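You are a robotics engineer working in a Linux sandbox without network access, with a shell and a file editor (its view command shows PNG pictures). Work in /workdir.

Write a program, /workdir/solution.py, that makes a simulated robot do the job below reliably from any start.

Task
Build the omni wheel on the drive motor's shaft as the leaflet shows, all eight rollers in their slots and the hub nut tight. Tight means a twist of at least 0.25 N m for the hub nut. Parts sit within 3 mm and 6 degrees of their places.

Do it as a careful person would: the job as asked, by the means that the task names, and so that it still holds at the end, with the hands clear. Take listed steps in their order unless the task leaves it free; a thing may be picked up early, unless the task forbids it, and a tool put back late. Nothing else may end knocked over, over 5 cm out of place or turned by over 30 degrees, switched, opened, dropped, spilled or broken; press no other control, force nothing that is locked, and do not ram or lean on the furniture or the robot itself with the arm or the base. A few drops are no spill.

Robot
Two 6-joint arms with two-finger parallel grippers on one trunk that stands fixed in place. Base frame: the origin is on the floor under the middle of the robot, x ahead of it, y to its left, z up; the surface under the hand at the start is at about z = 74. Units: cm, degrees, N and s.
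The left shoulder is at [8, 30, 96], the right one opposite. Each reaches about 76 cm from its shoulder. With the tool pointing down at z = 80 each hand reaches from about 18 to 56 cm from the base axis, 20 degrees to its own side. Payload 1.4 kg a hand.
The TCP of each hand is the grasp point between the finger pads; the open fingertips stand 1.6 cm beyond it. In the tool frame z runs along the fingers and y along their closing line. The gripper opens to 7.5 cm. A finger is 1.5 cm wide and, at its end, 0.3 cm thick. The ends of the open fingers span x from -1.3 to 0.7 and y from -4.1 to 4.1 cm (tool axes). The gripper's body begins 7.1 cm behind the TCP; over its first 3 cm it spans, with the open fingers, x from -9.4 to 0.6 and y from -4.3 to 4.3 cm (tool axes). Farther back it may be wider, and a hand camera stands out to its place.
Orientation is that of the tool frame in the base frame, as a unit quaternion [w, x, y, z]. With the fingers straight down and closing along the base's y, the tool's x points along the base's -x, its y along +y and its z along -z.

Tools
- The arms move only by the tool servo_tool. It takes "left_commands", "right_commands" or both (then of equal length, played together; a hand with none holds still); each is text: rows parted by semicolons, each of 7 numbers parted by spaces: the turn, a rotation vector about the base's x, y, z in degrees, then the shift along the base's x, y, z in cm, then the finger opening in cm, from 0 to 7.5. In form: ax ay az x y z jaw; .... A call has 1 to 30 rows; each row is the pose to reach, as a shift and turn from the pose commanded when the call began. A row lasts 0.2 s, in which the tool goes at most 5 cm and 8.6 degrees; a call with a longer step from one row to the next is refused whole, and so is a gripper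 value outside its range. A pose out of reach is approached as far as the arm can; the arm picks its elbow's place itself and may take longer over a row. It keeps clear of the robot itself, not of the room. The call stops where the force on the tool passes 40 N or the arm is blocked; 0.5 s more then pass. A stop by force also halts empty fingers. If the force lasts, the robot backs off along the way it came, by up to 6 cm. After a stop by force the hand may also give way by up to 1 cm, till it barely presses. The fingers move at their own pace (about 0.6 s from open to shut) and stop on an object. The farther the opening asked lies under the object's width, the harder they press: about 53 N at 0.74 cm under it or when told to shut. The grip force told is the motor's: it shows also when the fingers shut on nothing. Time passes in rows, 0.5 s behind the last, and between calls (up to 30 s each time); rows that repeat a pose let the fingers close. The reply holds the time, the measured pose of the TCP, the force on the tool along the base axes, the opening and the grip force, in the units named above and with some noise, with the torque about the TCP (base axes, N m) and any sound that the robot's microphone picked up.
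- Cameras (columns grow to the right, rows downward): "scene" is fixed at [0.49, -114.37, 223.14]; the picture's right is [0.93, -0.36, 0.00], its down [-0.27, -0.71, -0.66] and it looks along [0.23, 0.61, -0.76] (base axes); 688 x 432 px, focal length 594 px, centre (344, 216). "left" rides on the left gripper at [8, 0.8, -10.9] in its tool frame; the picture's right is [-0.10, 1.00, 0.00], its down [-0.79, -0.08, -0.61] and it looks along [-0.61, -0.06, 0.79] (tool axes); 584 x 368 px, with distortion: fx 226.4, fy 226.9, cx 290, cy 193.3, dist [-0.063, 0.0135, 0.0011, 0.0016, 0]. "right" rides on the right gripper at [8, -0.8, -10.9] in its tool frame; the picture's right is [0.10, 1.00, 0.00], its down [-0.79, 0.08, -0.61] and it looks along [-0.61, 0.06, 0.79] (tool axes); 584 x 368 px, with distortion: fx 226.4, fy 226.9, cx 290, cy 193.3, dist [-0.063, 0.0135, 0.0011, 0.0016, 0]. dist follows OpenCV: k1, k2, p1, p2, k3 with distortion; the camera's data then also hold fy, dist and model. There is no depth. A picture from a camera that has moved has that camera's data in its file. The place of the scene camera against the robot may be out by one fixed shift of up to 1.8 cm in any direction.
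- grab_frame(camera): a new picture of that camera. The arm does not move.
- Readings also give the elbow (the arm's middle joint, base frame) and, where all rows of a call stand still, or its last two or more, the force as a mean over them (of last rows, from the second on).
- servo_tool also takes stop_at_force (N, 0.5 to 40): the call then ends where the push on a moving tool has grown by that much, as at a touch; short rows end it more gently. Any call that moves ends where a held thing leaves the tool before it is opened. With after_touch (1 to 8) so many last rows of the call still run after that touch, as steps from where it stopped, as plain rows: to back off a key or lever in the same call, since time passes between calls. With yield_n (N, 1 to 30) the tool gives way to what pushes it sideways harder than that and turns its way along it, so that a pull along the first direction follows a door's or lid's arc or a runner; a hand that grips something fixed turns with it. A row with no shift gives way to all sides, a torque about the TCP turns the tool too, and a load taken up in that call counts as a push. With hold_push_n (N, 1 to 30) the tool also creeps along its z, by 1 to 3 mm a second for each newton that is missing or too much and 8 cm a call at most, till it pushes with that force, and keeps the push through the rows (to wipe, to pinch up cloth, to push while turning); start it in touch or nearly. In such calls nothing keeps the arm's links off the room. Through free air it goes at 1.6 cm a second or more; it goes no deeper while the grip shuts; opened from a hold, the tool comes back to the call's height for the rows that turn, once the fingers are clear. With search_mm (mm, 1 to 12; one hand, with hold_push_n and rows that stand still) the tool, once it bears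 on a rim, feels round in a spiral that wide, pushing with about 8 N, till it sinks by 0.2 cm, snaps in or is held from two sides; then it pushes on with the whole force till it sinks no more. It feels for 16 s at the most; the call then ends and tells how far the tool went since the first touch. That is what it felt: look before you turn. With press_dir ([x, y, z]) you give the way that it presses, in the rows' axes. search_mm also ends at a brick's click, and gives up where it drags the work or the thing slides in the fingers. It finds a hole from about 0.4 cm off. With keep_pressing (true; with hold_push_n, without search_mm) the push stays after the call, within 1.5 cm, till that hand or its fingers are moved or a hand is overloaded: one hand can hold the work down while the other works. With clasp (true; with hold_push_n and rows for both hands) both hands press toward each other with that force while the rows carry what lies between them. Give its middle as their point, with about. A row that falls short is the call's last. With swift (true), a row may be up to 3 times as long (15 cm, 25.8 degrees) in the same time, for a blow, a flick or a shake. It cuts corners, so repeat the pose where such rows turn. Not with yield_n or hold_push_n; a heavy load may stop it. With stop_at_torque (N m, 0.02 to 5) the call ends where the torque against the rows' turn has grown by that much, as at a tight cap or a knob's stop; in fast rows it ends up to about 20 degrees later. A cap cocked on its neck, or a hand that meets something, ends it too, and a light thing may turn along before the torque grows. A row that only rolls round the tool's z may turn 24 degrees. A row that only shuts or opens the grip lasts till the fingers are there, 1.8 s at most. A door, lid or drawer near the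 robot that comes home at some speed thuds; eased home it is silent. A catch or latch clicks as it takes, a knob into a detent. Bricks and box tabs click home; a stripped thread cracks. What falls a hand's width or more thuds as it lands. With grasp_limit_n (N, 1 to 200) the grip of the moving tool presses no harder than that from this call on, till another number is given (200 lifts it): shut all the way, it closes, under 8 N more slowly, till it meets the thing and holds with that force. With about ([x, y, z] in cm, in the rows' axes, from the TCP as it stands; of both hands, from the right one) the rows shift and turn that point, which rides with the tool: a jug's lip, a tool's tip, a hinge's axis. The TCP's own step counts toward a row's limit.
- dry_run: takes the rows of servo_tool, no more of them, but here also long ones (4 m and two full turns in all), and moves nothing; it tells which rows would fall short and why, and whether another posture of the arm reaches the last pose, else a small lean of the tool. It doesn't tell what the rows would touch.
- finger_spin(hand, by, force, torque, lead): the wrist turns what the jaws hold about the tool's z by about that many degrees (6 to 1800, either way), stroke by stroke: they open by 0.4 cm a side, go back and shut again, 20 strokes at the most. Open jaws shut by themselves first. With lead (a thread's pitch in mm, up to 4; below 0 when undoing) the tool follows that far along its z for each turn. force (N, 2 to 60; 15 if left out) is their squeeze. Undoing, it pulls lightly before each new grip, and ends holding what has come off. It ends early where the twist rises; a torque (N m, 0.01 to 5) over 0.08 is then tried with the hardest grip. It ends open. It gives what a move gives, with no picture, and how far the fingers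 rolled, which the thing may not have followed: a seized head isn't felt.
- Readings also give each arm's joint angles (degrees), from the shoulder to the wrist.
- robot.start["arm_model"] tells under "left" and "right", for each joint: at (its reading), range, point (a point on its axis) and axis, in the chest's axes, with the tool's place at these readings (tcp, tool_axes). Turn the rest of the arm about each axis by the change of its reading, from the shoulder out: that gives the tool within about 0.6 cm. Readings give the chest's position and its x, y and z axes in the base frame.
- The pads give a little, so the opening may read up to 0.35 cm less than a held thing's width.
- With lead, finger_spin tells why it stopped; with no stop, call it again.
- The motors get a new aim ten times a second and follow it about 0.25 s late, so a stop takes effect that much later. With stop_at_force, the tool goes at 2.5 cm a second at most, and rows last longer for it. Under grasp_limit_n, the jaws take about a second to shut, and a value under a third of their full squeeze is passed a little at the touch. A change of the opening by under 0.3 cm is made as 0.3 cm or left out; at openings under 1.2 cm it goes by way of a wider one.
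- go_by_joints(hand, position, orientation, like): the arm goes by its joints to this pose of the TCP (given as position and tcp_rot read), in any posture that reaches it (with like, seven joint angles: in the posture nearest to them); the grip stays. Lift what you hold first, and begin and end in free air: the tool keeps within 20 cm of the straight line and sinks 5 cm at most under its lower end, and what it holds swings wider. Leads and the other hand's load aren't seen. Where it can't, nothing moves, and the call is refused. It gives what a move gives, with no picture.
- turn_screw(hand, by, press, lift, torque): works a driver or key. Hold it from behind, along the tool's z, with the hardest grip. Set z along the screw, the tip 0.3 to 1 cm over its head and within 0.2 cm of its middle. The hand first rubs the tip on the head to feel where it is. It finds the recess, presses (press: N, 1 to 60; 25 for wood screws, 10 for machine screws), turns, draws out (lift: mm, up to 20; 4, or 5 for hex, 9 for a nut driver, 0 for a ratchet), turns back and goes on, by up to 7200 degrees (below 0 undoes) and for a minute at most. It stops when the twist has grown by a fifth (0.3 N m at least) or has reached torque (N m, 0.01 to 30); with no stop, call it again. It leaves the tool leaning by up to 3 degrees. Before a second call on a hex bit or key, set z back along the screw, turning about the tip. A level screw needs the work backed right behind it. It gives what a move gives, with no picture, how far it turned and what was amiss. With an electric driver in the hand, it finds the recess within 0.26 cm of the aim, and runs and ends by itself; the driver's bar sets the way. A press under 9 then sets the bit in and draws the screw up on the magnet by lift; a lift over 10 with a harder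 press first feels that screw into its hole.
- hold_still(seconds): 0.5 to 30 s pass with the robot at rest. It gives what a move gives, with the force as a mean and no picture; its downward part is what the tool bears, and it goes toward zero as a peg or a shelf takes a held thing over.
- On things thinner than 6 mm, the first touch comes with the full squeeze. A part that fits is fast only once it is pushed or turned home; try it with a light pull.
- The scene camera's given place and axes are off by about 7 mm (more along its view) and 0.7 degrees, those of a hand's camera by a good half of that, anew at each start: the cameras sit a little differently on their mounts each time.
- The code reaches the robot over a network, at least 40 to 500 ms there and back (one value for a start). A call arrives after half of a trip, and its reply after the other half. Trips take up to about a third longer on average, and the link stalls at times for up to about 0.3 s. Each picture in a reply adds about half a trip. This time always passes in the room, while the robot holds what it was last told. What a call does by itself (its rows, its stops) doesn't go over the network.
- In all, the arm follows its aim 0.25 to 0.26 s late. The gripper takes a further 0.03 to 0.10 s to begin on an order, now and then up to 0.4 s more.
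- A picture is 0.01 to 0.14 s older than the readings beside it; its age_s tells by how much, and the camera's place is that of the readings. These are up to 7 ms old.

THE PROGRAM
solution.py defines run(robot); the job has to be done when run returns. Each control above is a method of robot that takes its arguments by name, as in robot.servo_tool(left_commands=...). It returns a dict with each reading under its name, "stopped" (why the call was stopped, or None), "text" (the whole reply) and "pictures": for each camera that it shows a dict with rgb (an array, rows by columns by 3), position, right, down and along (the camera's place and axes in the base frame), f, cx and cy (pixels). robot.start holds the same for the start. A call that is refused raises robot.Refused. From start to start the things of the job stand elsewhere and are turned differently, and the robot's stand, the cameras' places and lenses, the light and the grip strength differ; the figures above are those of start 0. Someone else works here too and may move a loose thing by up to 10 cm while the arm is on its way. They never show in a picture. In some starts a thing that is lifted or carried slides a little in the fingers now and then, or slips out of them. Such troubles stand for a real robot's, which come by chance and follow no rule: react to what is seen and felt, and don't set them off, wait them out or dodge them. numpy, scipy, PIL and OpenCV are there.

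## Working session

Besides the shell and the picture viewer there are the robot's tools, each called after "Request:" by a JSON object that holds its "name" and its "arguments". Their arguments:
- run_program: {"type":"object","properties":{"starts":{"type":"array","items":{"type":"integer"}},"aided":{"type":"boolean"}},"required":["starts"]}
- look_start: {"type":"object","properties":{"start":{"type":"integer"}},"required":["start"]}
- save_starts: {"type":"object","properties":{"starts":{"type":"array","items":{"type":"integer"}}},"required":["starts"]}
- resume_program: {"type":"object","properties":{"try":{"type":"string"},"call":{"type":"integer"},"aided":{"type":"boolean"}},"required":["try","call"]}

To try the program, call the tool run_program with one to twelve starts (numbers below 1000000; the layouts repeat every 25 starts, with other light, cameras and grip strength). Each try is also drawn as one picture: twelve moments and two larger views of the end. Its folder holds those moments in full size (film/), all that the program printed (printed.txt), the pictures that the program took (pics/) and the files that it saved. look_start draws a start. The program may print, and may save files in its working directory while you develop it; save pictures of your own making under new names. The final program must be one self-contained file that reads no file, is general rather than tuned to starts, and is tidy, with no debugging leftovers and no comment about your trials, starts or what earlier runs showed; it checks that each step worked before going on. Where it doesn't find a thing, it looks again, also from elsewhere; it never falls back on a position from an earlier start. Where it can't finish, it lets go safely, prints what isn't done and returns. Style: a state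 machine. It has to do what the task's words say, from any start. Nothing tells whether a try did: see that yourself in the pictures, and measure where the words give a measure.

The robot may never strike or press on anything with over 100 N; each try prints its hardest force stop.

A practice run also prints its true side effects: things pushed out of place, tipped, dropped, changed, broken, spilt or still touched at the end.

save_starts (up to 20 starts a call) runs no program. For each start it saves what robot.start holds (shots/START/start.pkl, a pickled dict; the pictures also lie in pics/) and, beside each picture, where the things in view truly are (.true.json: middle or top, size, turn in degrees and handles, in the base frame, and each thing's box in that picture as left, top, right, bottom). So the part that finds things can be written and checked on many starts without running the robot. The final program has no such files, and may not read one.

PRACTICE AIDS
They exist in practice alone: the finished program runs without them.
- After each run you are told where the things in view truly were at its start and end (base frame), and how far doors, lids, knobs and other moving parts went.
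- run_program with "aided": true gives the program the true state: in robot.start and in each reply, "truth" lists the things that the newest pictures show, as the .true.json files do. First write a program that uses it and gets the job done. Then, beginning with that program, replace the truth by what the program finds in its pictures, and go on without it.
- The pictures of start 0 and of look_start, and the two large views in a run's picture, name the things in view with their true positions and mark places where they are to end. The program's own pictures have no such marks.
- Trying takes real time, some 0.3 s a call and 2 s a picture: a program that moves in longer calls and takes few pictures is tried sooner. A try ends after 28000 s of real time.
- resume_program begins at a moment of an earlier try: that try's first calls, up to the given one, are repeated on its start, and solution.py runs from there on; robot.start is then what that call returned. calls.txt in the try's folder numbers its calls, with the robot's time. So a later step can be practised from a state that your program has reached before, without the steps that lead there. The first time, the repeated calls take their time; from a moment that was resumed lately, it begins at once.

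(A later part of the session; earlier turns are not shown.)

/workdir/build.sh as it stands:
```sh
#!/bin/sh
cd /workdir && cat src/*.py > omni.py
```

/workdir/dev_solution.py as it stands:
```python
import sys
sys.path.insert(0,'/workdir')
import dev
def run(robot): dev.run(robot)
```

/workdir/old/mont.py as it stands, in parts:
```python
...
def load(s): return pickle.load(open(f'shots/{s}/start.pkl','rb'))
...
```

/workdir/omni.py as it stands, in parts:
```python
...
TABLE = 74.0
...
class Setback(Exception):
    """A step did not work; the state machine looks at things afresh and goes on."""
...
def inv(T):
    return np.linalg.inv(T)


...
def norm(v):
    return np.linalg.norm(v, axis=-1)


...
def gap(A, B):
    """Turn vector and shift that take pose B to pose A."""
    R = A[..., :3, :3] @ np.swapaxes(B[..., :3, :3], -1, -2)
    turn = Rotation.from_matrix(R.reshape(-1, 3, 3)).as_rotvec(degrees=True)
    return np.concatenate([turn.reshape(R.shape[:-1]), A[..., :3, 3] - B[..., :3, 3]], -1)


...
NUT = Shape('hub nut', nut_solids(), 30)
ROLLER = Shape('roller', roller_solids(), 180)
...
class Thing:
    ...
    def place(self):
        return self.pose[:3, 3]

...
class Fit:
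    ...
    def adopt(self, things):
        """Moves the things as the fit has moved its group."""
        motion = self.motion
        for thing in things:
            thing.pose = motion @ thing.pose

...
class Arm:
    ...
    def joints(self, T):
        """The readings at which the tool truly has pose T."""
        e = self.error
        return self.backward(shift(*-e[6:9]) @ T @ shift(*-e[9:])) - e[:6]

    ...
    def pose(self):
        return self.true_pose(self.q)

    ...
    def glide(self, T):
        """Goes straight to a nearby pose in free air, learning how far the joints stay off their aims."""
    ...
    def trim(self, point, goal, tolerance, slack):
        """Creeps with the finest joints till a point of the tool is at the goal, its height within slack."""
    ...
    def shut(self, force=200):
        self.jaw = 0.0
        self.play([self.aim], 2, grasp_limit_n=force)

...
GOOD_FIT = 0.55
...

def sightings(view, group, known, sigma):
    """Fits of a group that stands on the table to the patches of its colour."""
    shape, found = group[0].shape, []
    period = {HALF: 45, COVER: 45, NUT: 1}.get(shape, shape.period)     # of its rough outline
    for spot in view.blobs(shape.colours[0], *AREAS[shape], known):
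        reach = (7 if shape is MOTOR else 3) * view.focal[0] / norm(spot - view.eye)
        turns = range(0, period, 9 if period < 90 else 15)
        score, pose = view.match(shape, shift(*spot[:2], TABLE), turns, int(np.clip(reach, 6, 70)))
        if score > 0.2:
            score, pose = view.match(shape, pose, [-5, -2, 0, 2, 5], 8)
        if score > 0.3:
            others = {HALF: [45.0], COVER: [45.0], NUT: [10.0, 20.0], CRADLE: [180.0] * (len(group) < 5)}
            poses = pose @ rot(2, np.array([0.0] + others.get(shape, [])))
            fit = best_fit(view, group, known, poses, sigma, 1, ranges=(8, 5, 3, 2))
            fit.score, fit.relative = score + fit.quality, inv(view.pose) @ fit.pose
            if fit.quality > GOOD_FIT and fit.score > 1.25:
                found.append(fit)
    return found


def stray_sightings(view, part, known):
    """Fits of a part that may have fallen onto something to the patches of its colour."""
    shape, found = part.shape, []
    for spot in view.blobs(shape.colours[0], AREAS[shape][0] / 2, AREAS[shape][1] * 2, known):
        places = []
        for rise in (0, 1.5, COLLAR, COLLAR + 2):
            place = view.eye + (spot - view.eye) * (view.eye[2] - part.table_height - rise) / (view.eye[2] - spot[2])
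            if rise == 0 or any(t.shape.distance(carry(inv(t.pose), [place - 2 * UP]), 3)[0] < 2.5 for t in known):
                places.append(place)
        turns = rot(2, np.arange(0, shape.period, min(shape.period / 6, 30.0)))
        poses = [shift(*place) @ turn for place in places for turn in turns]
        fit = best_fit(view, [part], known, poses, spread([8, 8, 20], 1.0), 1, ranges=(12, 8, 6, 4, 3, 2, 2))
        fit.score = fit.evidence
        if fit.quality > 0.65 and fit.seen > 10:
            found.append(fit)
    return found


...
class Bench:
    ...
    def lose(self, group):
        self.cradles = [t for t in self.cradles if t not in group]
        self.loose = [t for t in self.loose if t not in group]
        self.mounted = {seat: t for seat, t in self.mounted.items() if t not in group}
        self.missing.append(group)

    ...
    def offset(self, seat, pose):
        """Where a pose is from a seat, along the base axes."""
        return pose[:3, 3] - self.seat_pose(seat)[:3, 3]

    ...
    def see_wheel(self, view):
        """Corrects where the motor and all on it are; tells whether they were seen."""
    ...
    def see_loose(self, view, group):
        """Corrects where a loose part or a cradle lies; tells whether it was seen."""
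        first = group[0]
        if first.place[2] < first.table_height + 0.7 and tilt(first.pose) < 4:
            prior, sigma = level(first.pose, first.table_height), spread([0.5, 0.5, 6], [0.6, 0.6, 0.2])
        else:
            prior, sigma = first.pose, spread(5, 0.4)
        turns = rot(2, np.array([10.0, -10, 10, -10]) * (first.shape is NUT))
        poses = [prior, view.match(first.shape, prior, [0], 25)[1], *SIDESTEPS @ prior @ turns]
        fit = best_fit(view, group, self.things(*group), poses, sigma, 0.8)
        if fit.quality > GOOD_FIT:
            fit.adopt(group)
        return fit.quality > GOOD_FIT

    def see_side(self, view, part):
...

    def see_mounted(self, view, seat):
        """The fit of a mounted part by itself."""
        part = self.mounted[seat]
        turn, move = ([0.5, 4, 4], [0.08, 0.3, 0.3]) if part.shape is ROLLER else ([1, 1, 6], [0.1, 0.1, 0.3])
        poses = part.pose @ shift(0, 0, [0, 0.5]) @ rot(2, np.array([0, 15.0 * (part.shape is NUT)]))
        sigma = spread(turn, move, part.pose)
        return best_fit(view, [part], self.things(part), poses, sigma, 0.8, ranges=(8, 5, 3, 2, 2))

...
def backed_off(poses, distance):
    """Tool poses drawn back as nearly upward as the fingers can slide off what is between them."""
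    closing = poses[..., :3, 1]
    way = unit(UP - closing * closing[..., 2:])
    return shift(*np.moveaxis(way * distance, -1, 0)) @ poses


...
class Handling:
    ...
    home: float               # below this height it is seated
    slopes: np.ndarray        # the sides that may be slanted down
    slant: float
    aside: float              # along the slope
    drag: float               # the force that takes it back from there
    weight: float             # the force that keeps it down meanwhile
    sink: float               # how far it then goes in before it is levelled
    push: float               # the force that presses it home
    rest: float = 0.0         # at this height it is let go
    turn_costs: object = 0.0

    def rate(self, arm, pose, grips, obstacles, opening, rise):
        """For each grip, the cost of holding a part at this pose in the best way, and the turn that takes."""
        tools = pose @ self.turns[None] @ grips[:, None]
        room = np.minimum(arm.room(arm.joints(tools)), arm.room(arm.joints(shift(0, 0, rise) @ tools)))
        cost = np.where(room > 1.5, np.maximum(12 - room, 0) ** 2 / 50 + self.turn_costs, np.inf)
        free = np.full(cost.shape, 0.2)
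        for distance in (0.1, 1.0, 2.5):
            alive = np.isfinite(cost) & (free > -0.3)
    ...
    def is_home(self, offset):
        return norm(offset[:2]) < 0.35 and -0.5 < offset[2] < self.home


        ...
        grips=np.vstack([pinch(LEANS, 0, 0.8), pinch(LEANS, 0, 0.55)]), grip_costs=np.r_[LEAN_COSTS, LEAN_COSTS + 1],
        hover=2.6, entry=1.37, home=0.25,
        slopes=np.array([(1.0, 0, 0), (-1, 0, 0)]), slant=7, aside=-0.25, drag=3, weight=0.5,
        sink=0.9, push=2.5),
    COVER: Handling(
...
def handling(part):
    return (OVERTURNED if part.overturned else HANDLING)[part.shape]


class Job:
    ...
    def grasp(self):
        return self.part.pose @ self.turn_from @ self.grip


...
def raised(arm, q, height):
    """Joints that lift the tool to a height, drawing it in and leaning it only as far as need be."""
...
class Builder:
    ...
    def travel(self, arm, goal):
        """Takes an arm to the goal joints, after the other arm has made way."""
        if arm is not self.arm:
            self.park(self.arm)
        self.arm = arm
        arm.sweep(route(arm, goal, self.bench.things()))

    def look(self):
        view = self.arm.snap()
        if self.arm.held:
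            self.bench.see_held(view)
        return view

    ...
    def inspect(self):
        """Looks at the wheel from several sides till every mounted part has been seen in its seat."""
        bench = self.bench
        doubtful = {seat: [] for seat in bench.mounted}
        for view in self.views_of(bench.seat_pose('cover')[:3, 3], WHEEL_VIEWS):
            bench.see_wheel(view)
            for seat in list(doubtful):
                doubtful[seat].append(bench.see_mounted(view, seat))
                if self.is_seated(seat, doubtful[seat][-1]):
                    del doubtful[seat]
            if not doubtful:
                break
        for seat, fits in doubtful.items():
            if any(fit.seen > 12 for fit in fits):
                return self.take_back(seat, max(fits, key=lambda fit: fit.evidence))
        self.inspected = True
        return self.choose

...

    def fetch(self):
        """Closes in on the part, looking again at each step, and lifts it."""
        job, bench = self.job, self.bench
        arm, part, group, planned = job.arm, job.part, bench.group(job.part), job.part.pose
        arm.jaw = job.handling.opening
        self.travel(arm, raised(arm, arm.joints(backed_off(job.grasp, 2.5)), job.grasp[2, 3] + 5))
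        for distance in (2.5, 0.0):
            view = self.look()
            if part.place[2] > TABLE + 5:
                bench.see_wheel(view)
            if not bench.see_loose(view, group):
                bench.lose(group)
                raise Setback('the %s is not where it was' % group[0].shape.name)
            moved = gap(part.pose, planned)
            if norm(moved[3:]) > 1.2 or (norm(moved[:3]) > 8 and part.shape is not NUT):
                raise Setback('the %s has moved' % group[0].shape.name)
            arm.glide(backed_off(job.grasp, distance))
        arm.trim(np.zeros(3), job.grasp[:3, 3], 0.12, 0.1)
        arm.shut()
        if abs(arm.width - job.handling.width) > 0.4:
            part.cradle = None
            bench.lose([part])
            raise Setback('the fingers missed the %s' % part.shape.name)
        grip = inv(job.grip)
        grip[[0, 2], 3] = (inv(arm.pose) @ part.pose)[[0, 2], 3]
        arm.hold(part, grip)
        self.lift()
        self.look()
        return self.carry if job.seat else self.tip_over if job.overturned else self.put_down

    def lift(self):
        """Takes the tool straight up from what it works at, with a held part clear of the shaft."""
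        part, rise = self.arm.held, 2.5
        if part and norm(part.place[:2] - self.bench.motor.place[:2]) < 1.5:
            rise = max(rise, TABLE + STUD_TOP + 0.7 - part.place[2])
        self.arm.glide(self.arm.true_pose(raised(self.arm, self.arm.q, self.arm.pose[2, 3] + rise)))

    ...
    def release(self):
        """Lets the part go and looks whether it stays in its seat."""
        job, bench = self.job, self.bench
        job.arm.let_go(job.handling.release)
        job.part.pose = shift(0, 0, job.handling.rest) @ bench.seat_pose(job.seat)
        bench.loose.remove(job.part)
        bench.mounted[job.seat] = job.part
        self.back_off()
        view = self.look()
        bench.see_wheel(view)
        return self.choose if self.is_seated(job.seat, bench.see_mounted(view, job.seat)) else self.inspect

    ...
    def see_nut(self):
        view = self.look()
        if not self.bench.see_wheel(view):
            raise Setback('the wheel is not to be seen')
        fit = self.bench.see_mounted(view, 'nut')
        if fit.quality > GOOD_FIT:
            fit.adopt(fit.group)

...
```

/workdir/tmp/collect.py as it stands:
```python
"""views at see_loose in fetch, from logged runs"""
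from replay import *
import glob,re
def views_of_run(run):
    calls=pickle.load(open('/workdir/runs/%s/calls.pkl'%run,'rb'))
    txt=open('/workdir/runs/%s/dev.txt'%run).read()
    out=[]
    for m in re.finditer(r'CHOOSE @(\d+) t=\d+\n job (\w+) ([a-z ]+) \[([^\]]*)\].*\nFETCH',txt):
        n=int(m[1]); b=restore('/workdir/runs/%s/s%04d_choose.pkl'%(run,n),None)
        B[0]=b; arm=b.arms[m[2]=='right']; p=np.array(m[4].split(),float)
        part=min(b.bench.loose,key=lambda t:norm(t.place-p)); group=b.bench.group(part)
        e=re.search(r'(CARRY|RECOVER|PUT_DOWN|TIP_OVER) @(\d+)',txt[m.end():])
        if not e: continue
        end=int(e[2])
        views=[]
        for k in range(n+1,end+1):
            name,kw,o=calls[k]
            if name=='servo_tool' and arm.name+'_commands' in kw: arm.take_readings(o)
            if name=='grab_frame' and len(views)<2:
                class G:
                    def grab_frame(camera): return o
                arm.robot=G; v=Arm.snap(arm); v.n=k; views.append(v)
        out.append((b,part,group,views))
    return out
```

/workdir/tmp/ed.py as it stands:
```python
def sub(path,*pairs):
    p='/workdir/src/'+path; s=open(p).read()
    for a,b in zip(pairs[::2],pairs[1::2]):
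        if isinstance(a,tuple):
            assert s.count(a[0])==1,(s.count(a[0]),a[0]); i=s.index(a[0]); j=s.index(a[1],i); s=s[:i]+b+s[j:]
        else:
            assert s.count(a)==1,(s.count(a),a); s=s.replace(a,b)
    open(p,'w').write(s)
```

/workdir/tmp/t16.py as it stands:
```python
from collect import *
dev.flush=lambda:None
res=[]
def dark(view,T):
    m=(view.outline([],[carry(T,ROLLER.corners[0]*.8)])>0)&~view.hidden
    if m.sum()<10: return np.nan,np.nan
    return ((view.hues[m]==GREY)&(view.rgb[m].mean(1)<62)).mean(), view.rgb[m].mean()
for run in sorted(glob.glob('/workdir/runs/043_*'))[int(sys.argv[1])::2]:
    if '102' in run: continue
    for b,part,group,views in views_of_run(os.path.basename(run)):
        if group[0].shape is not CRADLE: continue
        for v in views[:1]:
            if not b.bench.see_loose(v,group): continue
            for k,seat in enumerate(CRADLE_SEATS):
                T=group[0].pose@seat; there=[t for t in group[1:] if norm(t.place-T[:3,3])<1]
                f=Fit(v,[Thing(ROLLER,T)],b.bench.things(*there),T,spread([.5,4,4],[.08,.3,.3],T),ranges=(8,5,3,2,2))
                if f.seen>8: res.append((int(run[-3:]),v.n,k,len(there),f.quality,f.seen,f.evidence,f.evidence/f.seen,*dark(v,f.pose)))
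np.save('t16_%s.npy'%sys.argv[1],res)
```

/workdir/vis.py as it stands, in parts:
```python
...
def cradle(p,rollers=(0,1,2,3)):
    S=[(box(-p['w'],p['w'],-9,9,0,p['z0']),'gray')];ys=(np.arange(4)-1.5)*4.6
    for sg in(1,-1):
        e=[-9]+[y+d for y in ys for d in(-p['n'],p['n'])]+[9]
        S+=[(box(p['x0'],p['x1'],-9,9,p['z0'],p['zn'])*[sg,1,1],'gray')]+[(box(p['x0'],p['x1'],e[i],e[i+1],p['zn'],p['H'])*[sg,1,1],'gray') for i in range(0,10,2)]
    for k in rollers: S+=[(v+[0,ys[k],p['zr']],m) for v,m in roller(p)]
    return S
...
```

View /workdir/tmp/m.png

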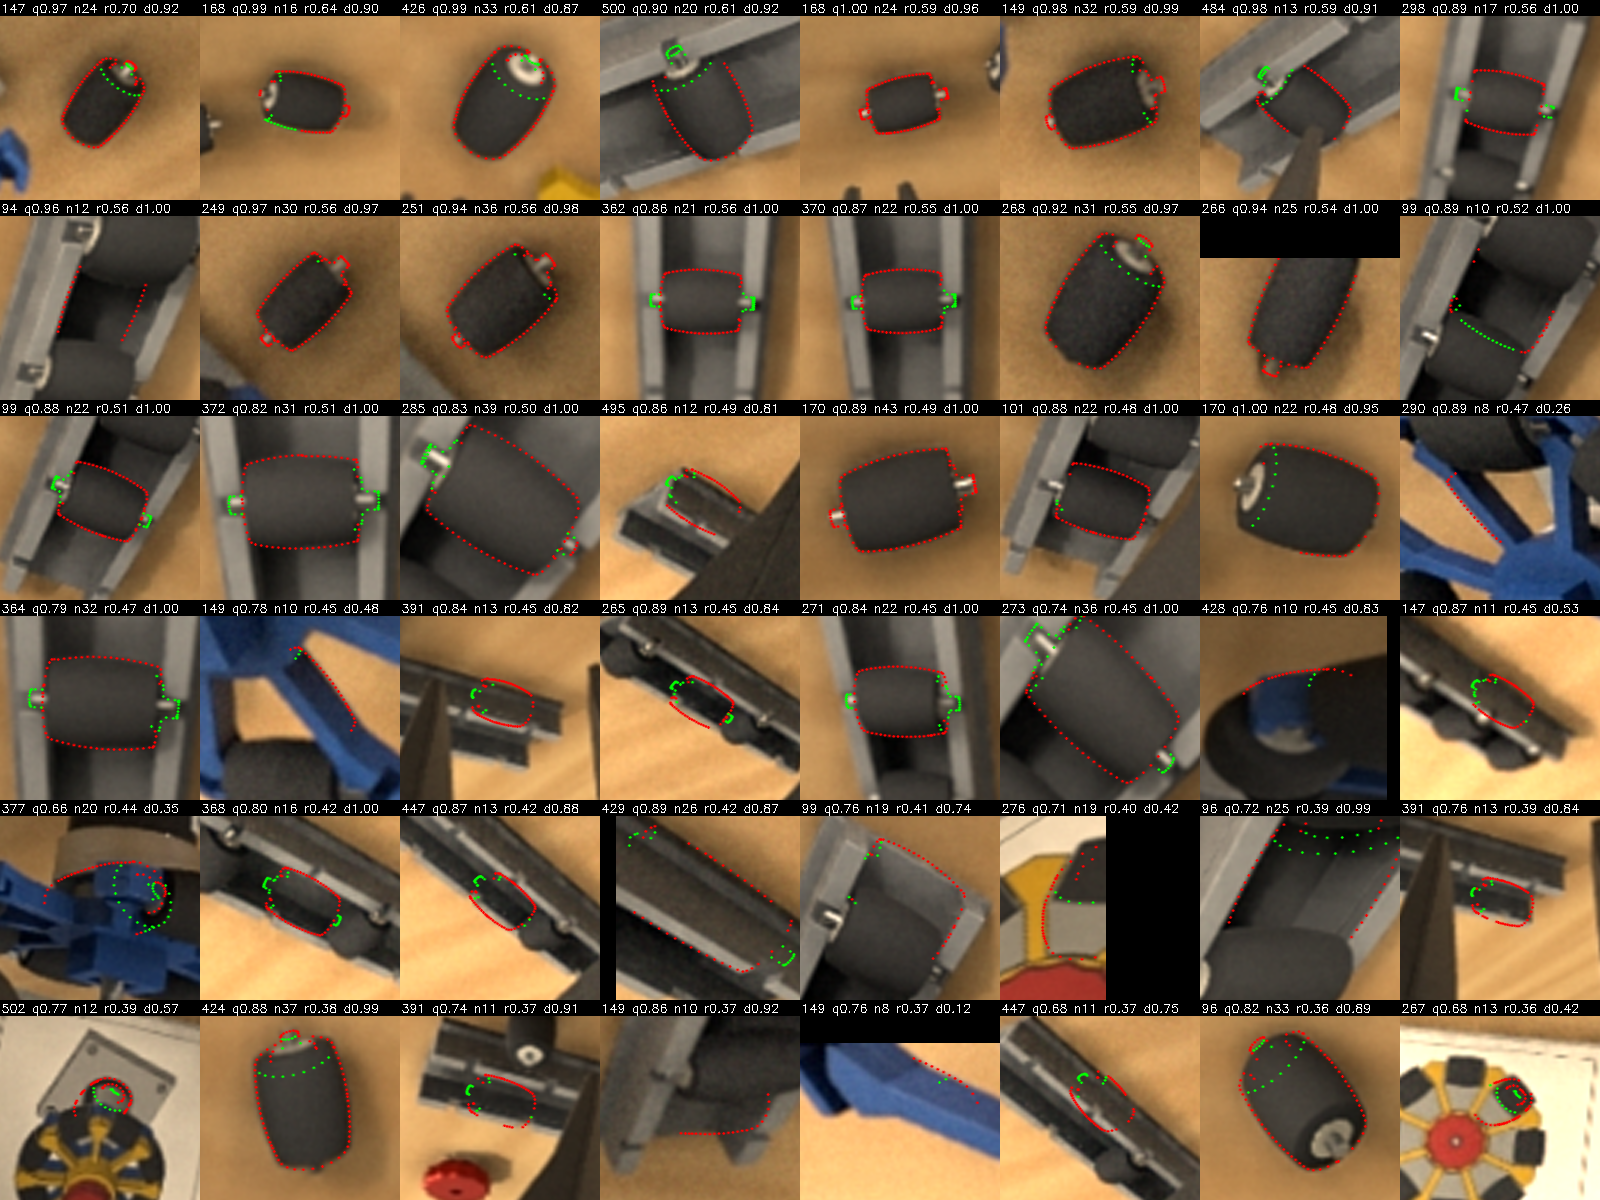

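```bash
cd /workdir/tmp && sed -i 's/for v in views\[:1\]:/for v in views:/; s/if f.seen>8: res.append((int(run\[-3:\]),v.n,k,len(there),/if there==[part] or (not there and f.seen>8): res.append((int(run[-3:]),v.n,v is views[0],len(there),/; s/\*dark(v,f.pose)))/*gap(f.pose,T)[3:]@T[:3,:3]))/' t16.py && (python3 t16.py 0 & python3 t16.py 1; wait) 2>&1 | tail -5; python3 -c "
import numpy as np
np.set_printoptions(precision=2,suppress=True,linewidth=200)
a=np.vstack([np.load('t16_0.npy'),np.load('t16_1.npy')])
for p,f in ((1,1),(1,0),(0,0)):
    s=a[(a[:,3]==p)&(a[:,2]==f)]; print(p,f,len(s)); print(np.nanpercentile(s[:,4:],[0,2,50,98,100],axis=0))
"; cd ../runs; for p in "hub nut" cover "slotted half"; do cat 043*/dev.txt 038*/dev.txt 039*/dev.txt 04[012]*/dev.txt | awk '/^(FETCH|SEARCH)/{f=1} /shut|^CHOOSE/{f=0} f' | grep "fit .* $p q" | sed 's/.* q\([0-9.]*\) n\([0-9]*\) e\([-0-9]*\) .*/\1 \2 \3/' | awk -v p="$p" '$1>0.55{printf "%.2f\n",$3/$2}' | sort -n | awk '{a[NR]=$1} END{print NR,a[1],a[2],a[3],a[4],a[int(NR/10)],a[int(NR/2)]}'; done
```

```text
1 1 91
[[ 0.69 20.82  5.08  0.21 -0.03 -0.04 -0.02]
 [ 0.72 22.3   8.08  0.33 -0.02 -0.04 -0.01]
 [ 0.87 24.69 13.93  0.55 -0.    0.02  0.02]
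 [ 0.96 27.87 20.65  0.8   0.02  0.04  0.06]
 [ 1.   30.89 21.67  0.86  0.02  0.07  0.08]]
1 0 91
[[ 0.68 18.45  7.96  0.36 -0.04 -0.05 -0.02]
 [ 0.71 20.27  9.49  0.36 -0.02 -0.03 -0.01]
 [ 0.89 25.08 14.04  0.61 -0.01  0.02  0.02]
 [ 0.99 28.49 20.25  0.83  0.02  0.05  0.05]
 [ 1.   30.54 21.2   0.85  0.03  0.09  0.06]]
0 0 133
[[  0.06  17.02 -12.83  -0.52  -0.03  -0.35  -0.34]
 [  0.1   19.74 -11.49  -0.43  -0.02  -0.24  -0.3 ]
 [  0.21  26.12  -7.69  -0.29  -0.    -0.    -0.09]
 [  0.45  30.78   0.33   0.01   0.02   0.22   0.04]
 [  0.58  36.76   4.23   0.15   0.03   0.28   0.08]]
60 0.21 0.34 0.36 0.42 0.52 0.71
39 0.53 0.54 0.55 0.61 0.55 0.76
68 -0.12 0.12 0.28 0.28 0.32 0.79
```

```bash
cd /workdir/tmp && cat > e1.py <<'E'
from ed import sub
sub('e_bench.py',
"def sightings(view, group, known, sigma):",
'''def is_real(fit):
    """Whether a fit shows its thing. A roller's plain outline also fits shadows, so its edges must be clear."""
    clear = fit.quality > 0.65 and fit.seen > 13 and fit.evidence > 0.42 * fit.seen
    return clear if fit.shape is ROLLER else fit.quality > GOOD_FIT


def sightings(view, group, known, sigma):''',
"        if fit.quality > 0.65 and fit.seen > 10:\n","        if fit.quality > 0.65 and fit.seen > 10 and is_real(fit):\n",
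"""        if fit.quality > GOOD_FIT:
            fit.adopt(group)
        return fit.quality > GOOD_FIT
""","""        if is_real(fit):
            fit.adopt(group)
        return is_real(fit)
""",
'''    def see_mounted(self, view, seat):
        """The fit of a mounted part by itself."""
        part = self.mounted[seat]
''','''    def see_alone(self, view, part):
        """The fit by itself of a part that should lie in a seat or a cradle."""
''')
sub('f_plan.py',
"    rest: float = 0.0         # at this height it is let go\n","    rest: float = 0.0         # at this height it is let go\n    play: float = 0.6         # how far aside it may seem when it is seated\n",
"norm(offset[:2]) < 0.35 and","norm(offset[:2]) < self.play and",
"        hover=2.6, entry=1.37, home=0.25,\n","        hover=2.6, entry=1.37, home=0.25, play=0.35,\n",
"drag=3, weight=0.5,\n        sink=0.9, push=2.5),","drag=3, weight=0.5, sink=0.9, push=2.5),")
sub('g_task.py',
"bench.see_mounted(view, seat))","bench.see_alone(view, bench.mounted[seat]))",
"bench.see_mounted(view, job.seat))","bench.see_alone(view, job.part))",
"self.bench.see_mounted(view, 'nut')","self.bench.see_alone(view, self.bench.mounted['nut'])",
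("    def fetch(self):","        grip = inv(job.grip)\n"),
'''    def fetch(self):
        """Closes in on the part, looking again at each step, and lifts it."""
        job = self.job
        arm, part, planned = job.arm, job.part, job.part.pose
        arm.jaw = job.handling.opening
        self.travel(arm, raised(arm, arm.joints(backed_off(job.grasp, 2.5)), job.grasp[2, 3] + 5))
        self.see_part(planned)
        arm.glide(backed_off(job.grasp, 2.5))
        self.see_part(planned)
        arm.trim(np.zeros(3), backed_off(job.grasp, 2.5)[:3, 3], 0.3, 0.8)
        arm.glide(job.grasp)
        arm.trim(np.zeros(3), job.grasp[:3, 3], 0.12, 0.1)
        arm.shut()
        if abs(arm.width - job.handling.width) > 0.4:
            raise Setback('the fingers missed the %s' % part.shape.name)
''',
"    def lift(self):",
'''    def see_part(self, planned):
        """Corrects where the part to be fetched lies, which must be near where it was planned for."""
        bench, part = self.bench, self.job.part
        view, group = self.look(), bench.group(part)
        if part.place[2] > TABLE + 5:
            bench.see_wheel(view)
        if not bench.see_loose(view, group):
            bench.lose(group)
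            raise Setback('the %s is not where it was' % group[0].shape.name)
        if part.cradle:
            fit = bench.see_alone(view, part)
            if fit.seen > 12 and (fit.quality < GOOD_FIT or norm(fit.pose[:3, 3] - part.place) > 0.3):
                part.cradle = None
                bench.lose([part])
                raise Setback('the roller is not in its cradle')
        moved = gap(part.pose, planned)
        if norm(moved[3:]) > 1.2 or (norm(moved[:3]) > 8 and part.shape is not NUT):
            raise Setback('the %s has moved' % group[0].shape.name)

    def lift(self):''')
E
python3 e1.py && ../build.sh && cd .. && awk 'length>120' omni.py; python3 -c "import omni"; cp dev_solution.py solution.py; grep -n "see_mounted" *.py tmp/*.py | head
```

```text
tmp/e1.py:19:'''    def see_mounted(self, view, seat):
tmp/e1.py:31:"bench.see_mounted(view, seat))","bench.see_alone(view, bench.mounted[seat]))",
tmp/e1.py:32:"bench.see_mounted(view, job.seat))","bench.see_alone(view, job.part))",
tmp/e1.py:33:"self.bench.see_mounted(view, 'nut')","self.bench.see_alone(view, self.bench.mounted['nut'])",
tmp/omni_old.py:988:    def see_mounted(self, view, seat):
tmp/omni_old.py:1402:                doubtful[seat].append(bench.see_mounted(view, seat))
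tmp/omni_old.py:1592:        return self.choose if self.is_seated(job.seat, bench.see_mounted(view, job.seat)) else self.inspect
tmp/omni_old.py:1620:        fit = self.bench.see_mounted(view, 'nut')
```

```bash
cd /workdir/tmp && cat > e1.py <<'E'
from ed import sub
sub('g_task.py',"""            raise Setback('the fingers missed the %s' % part.shape.name)
""","""            if not part.cradle:
                self.bench.lose([part])
            raise Setback('the fingers missed the %s' % part.shape.name)
""")
E
python3 e1.py && ../build.sh && cd .. && python3 -c "import omni" && cp -r src old/src_045
```

```text
(no output)
```

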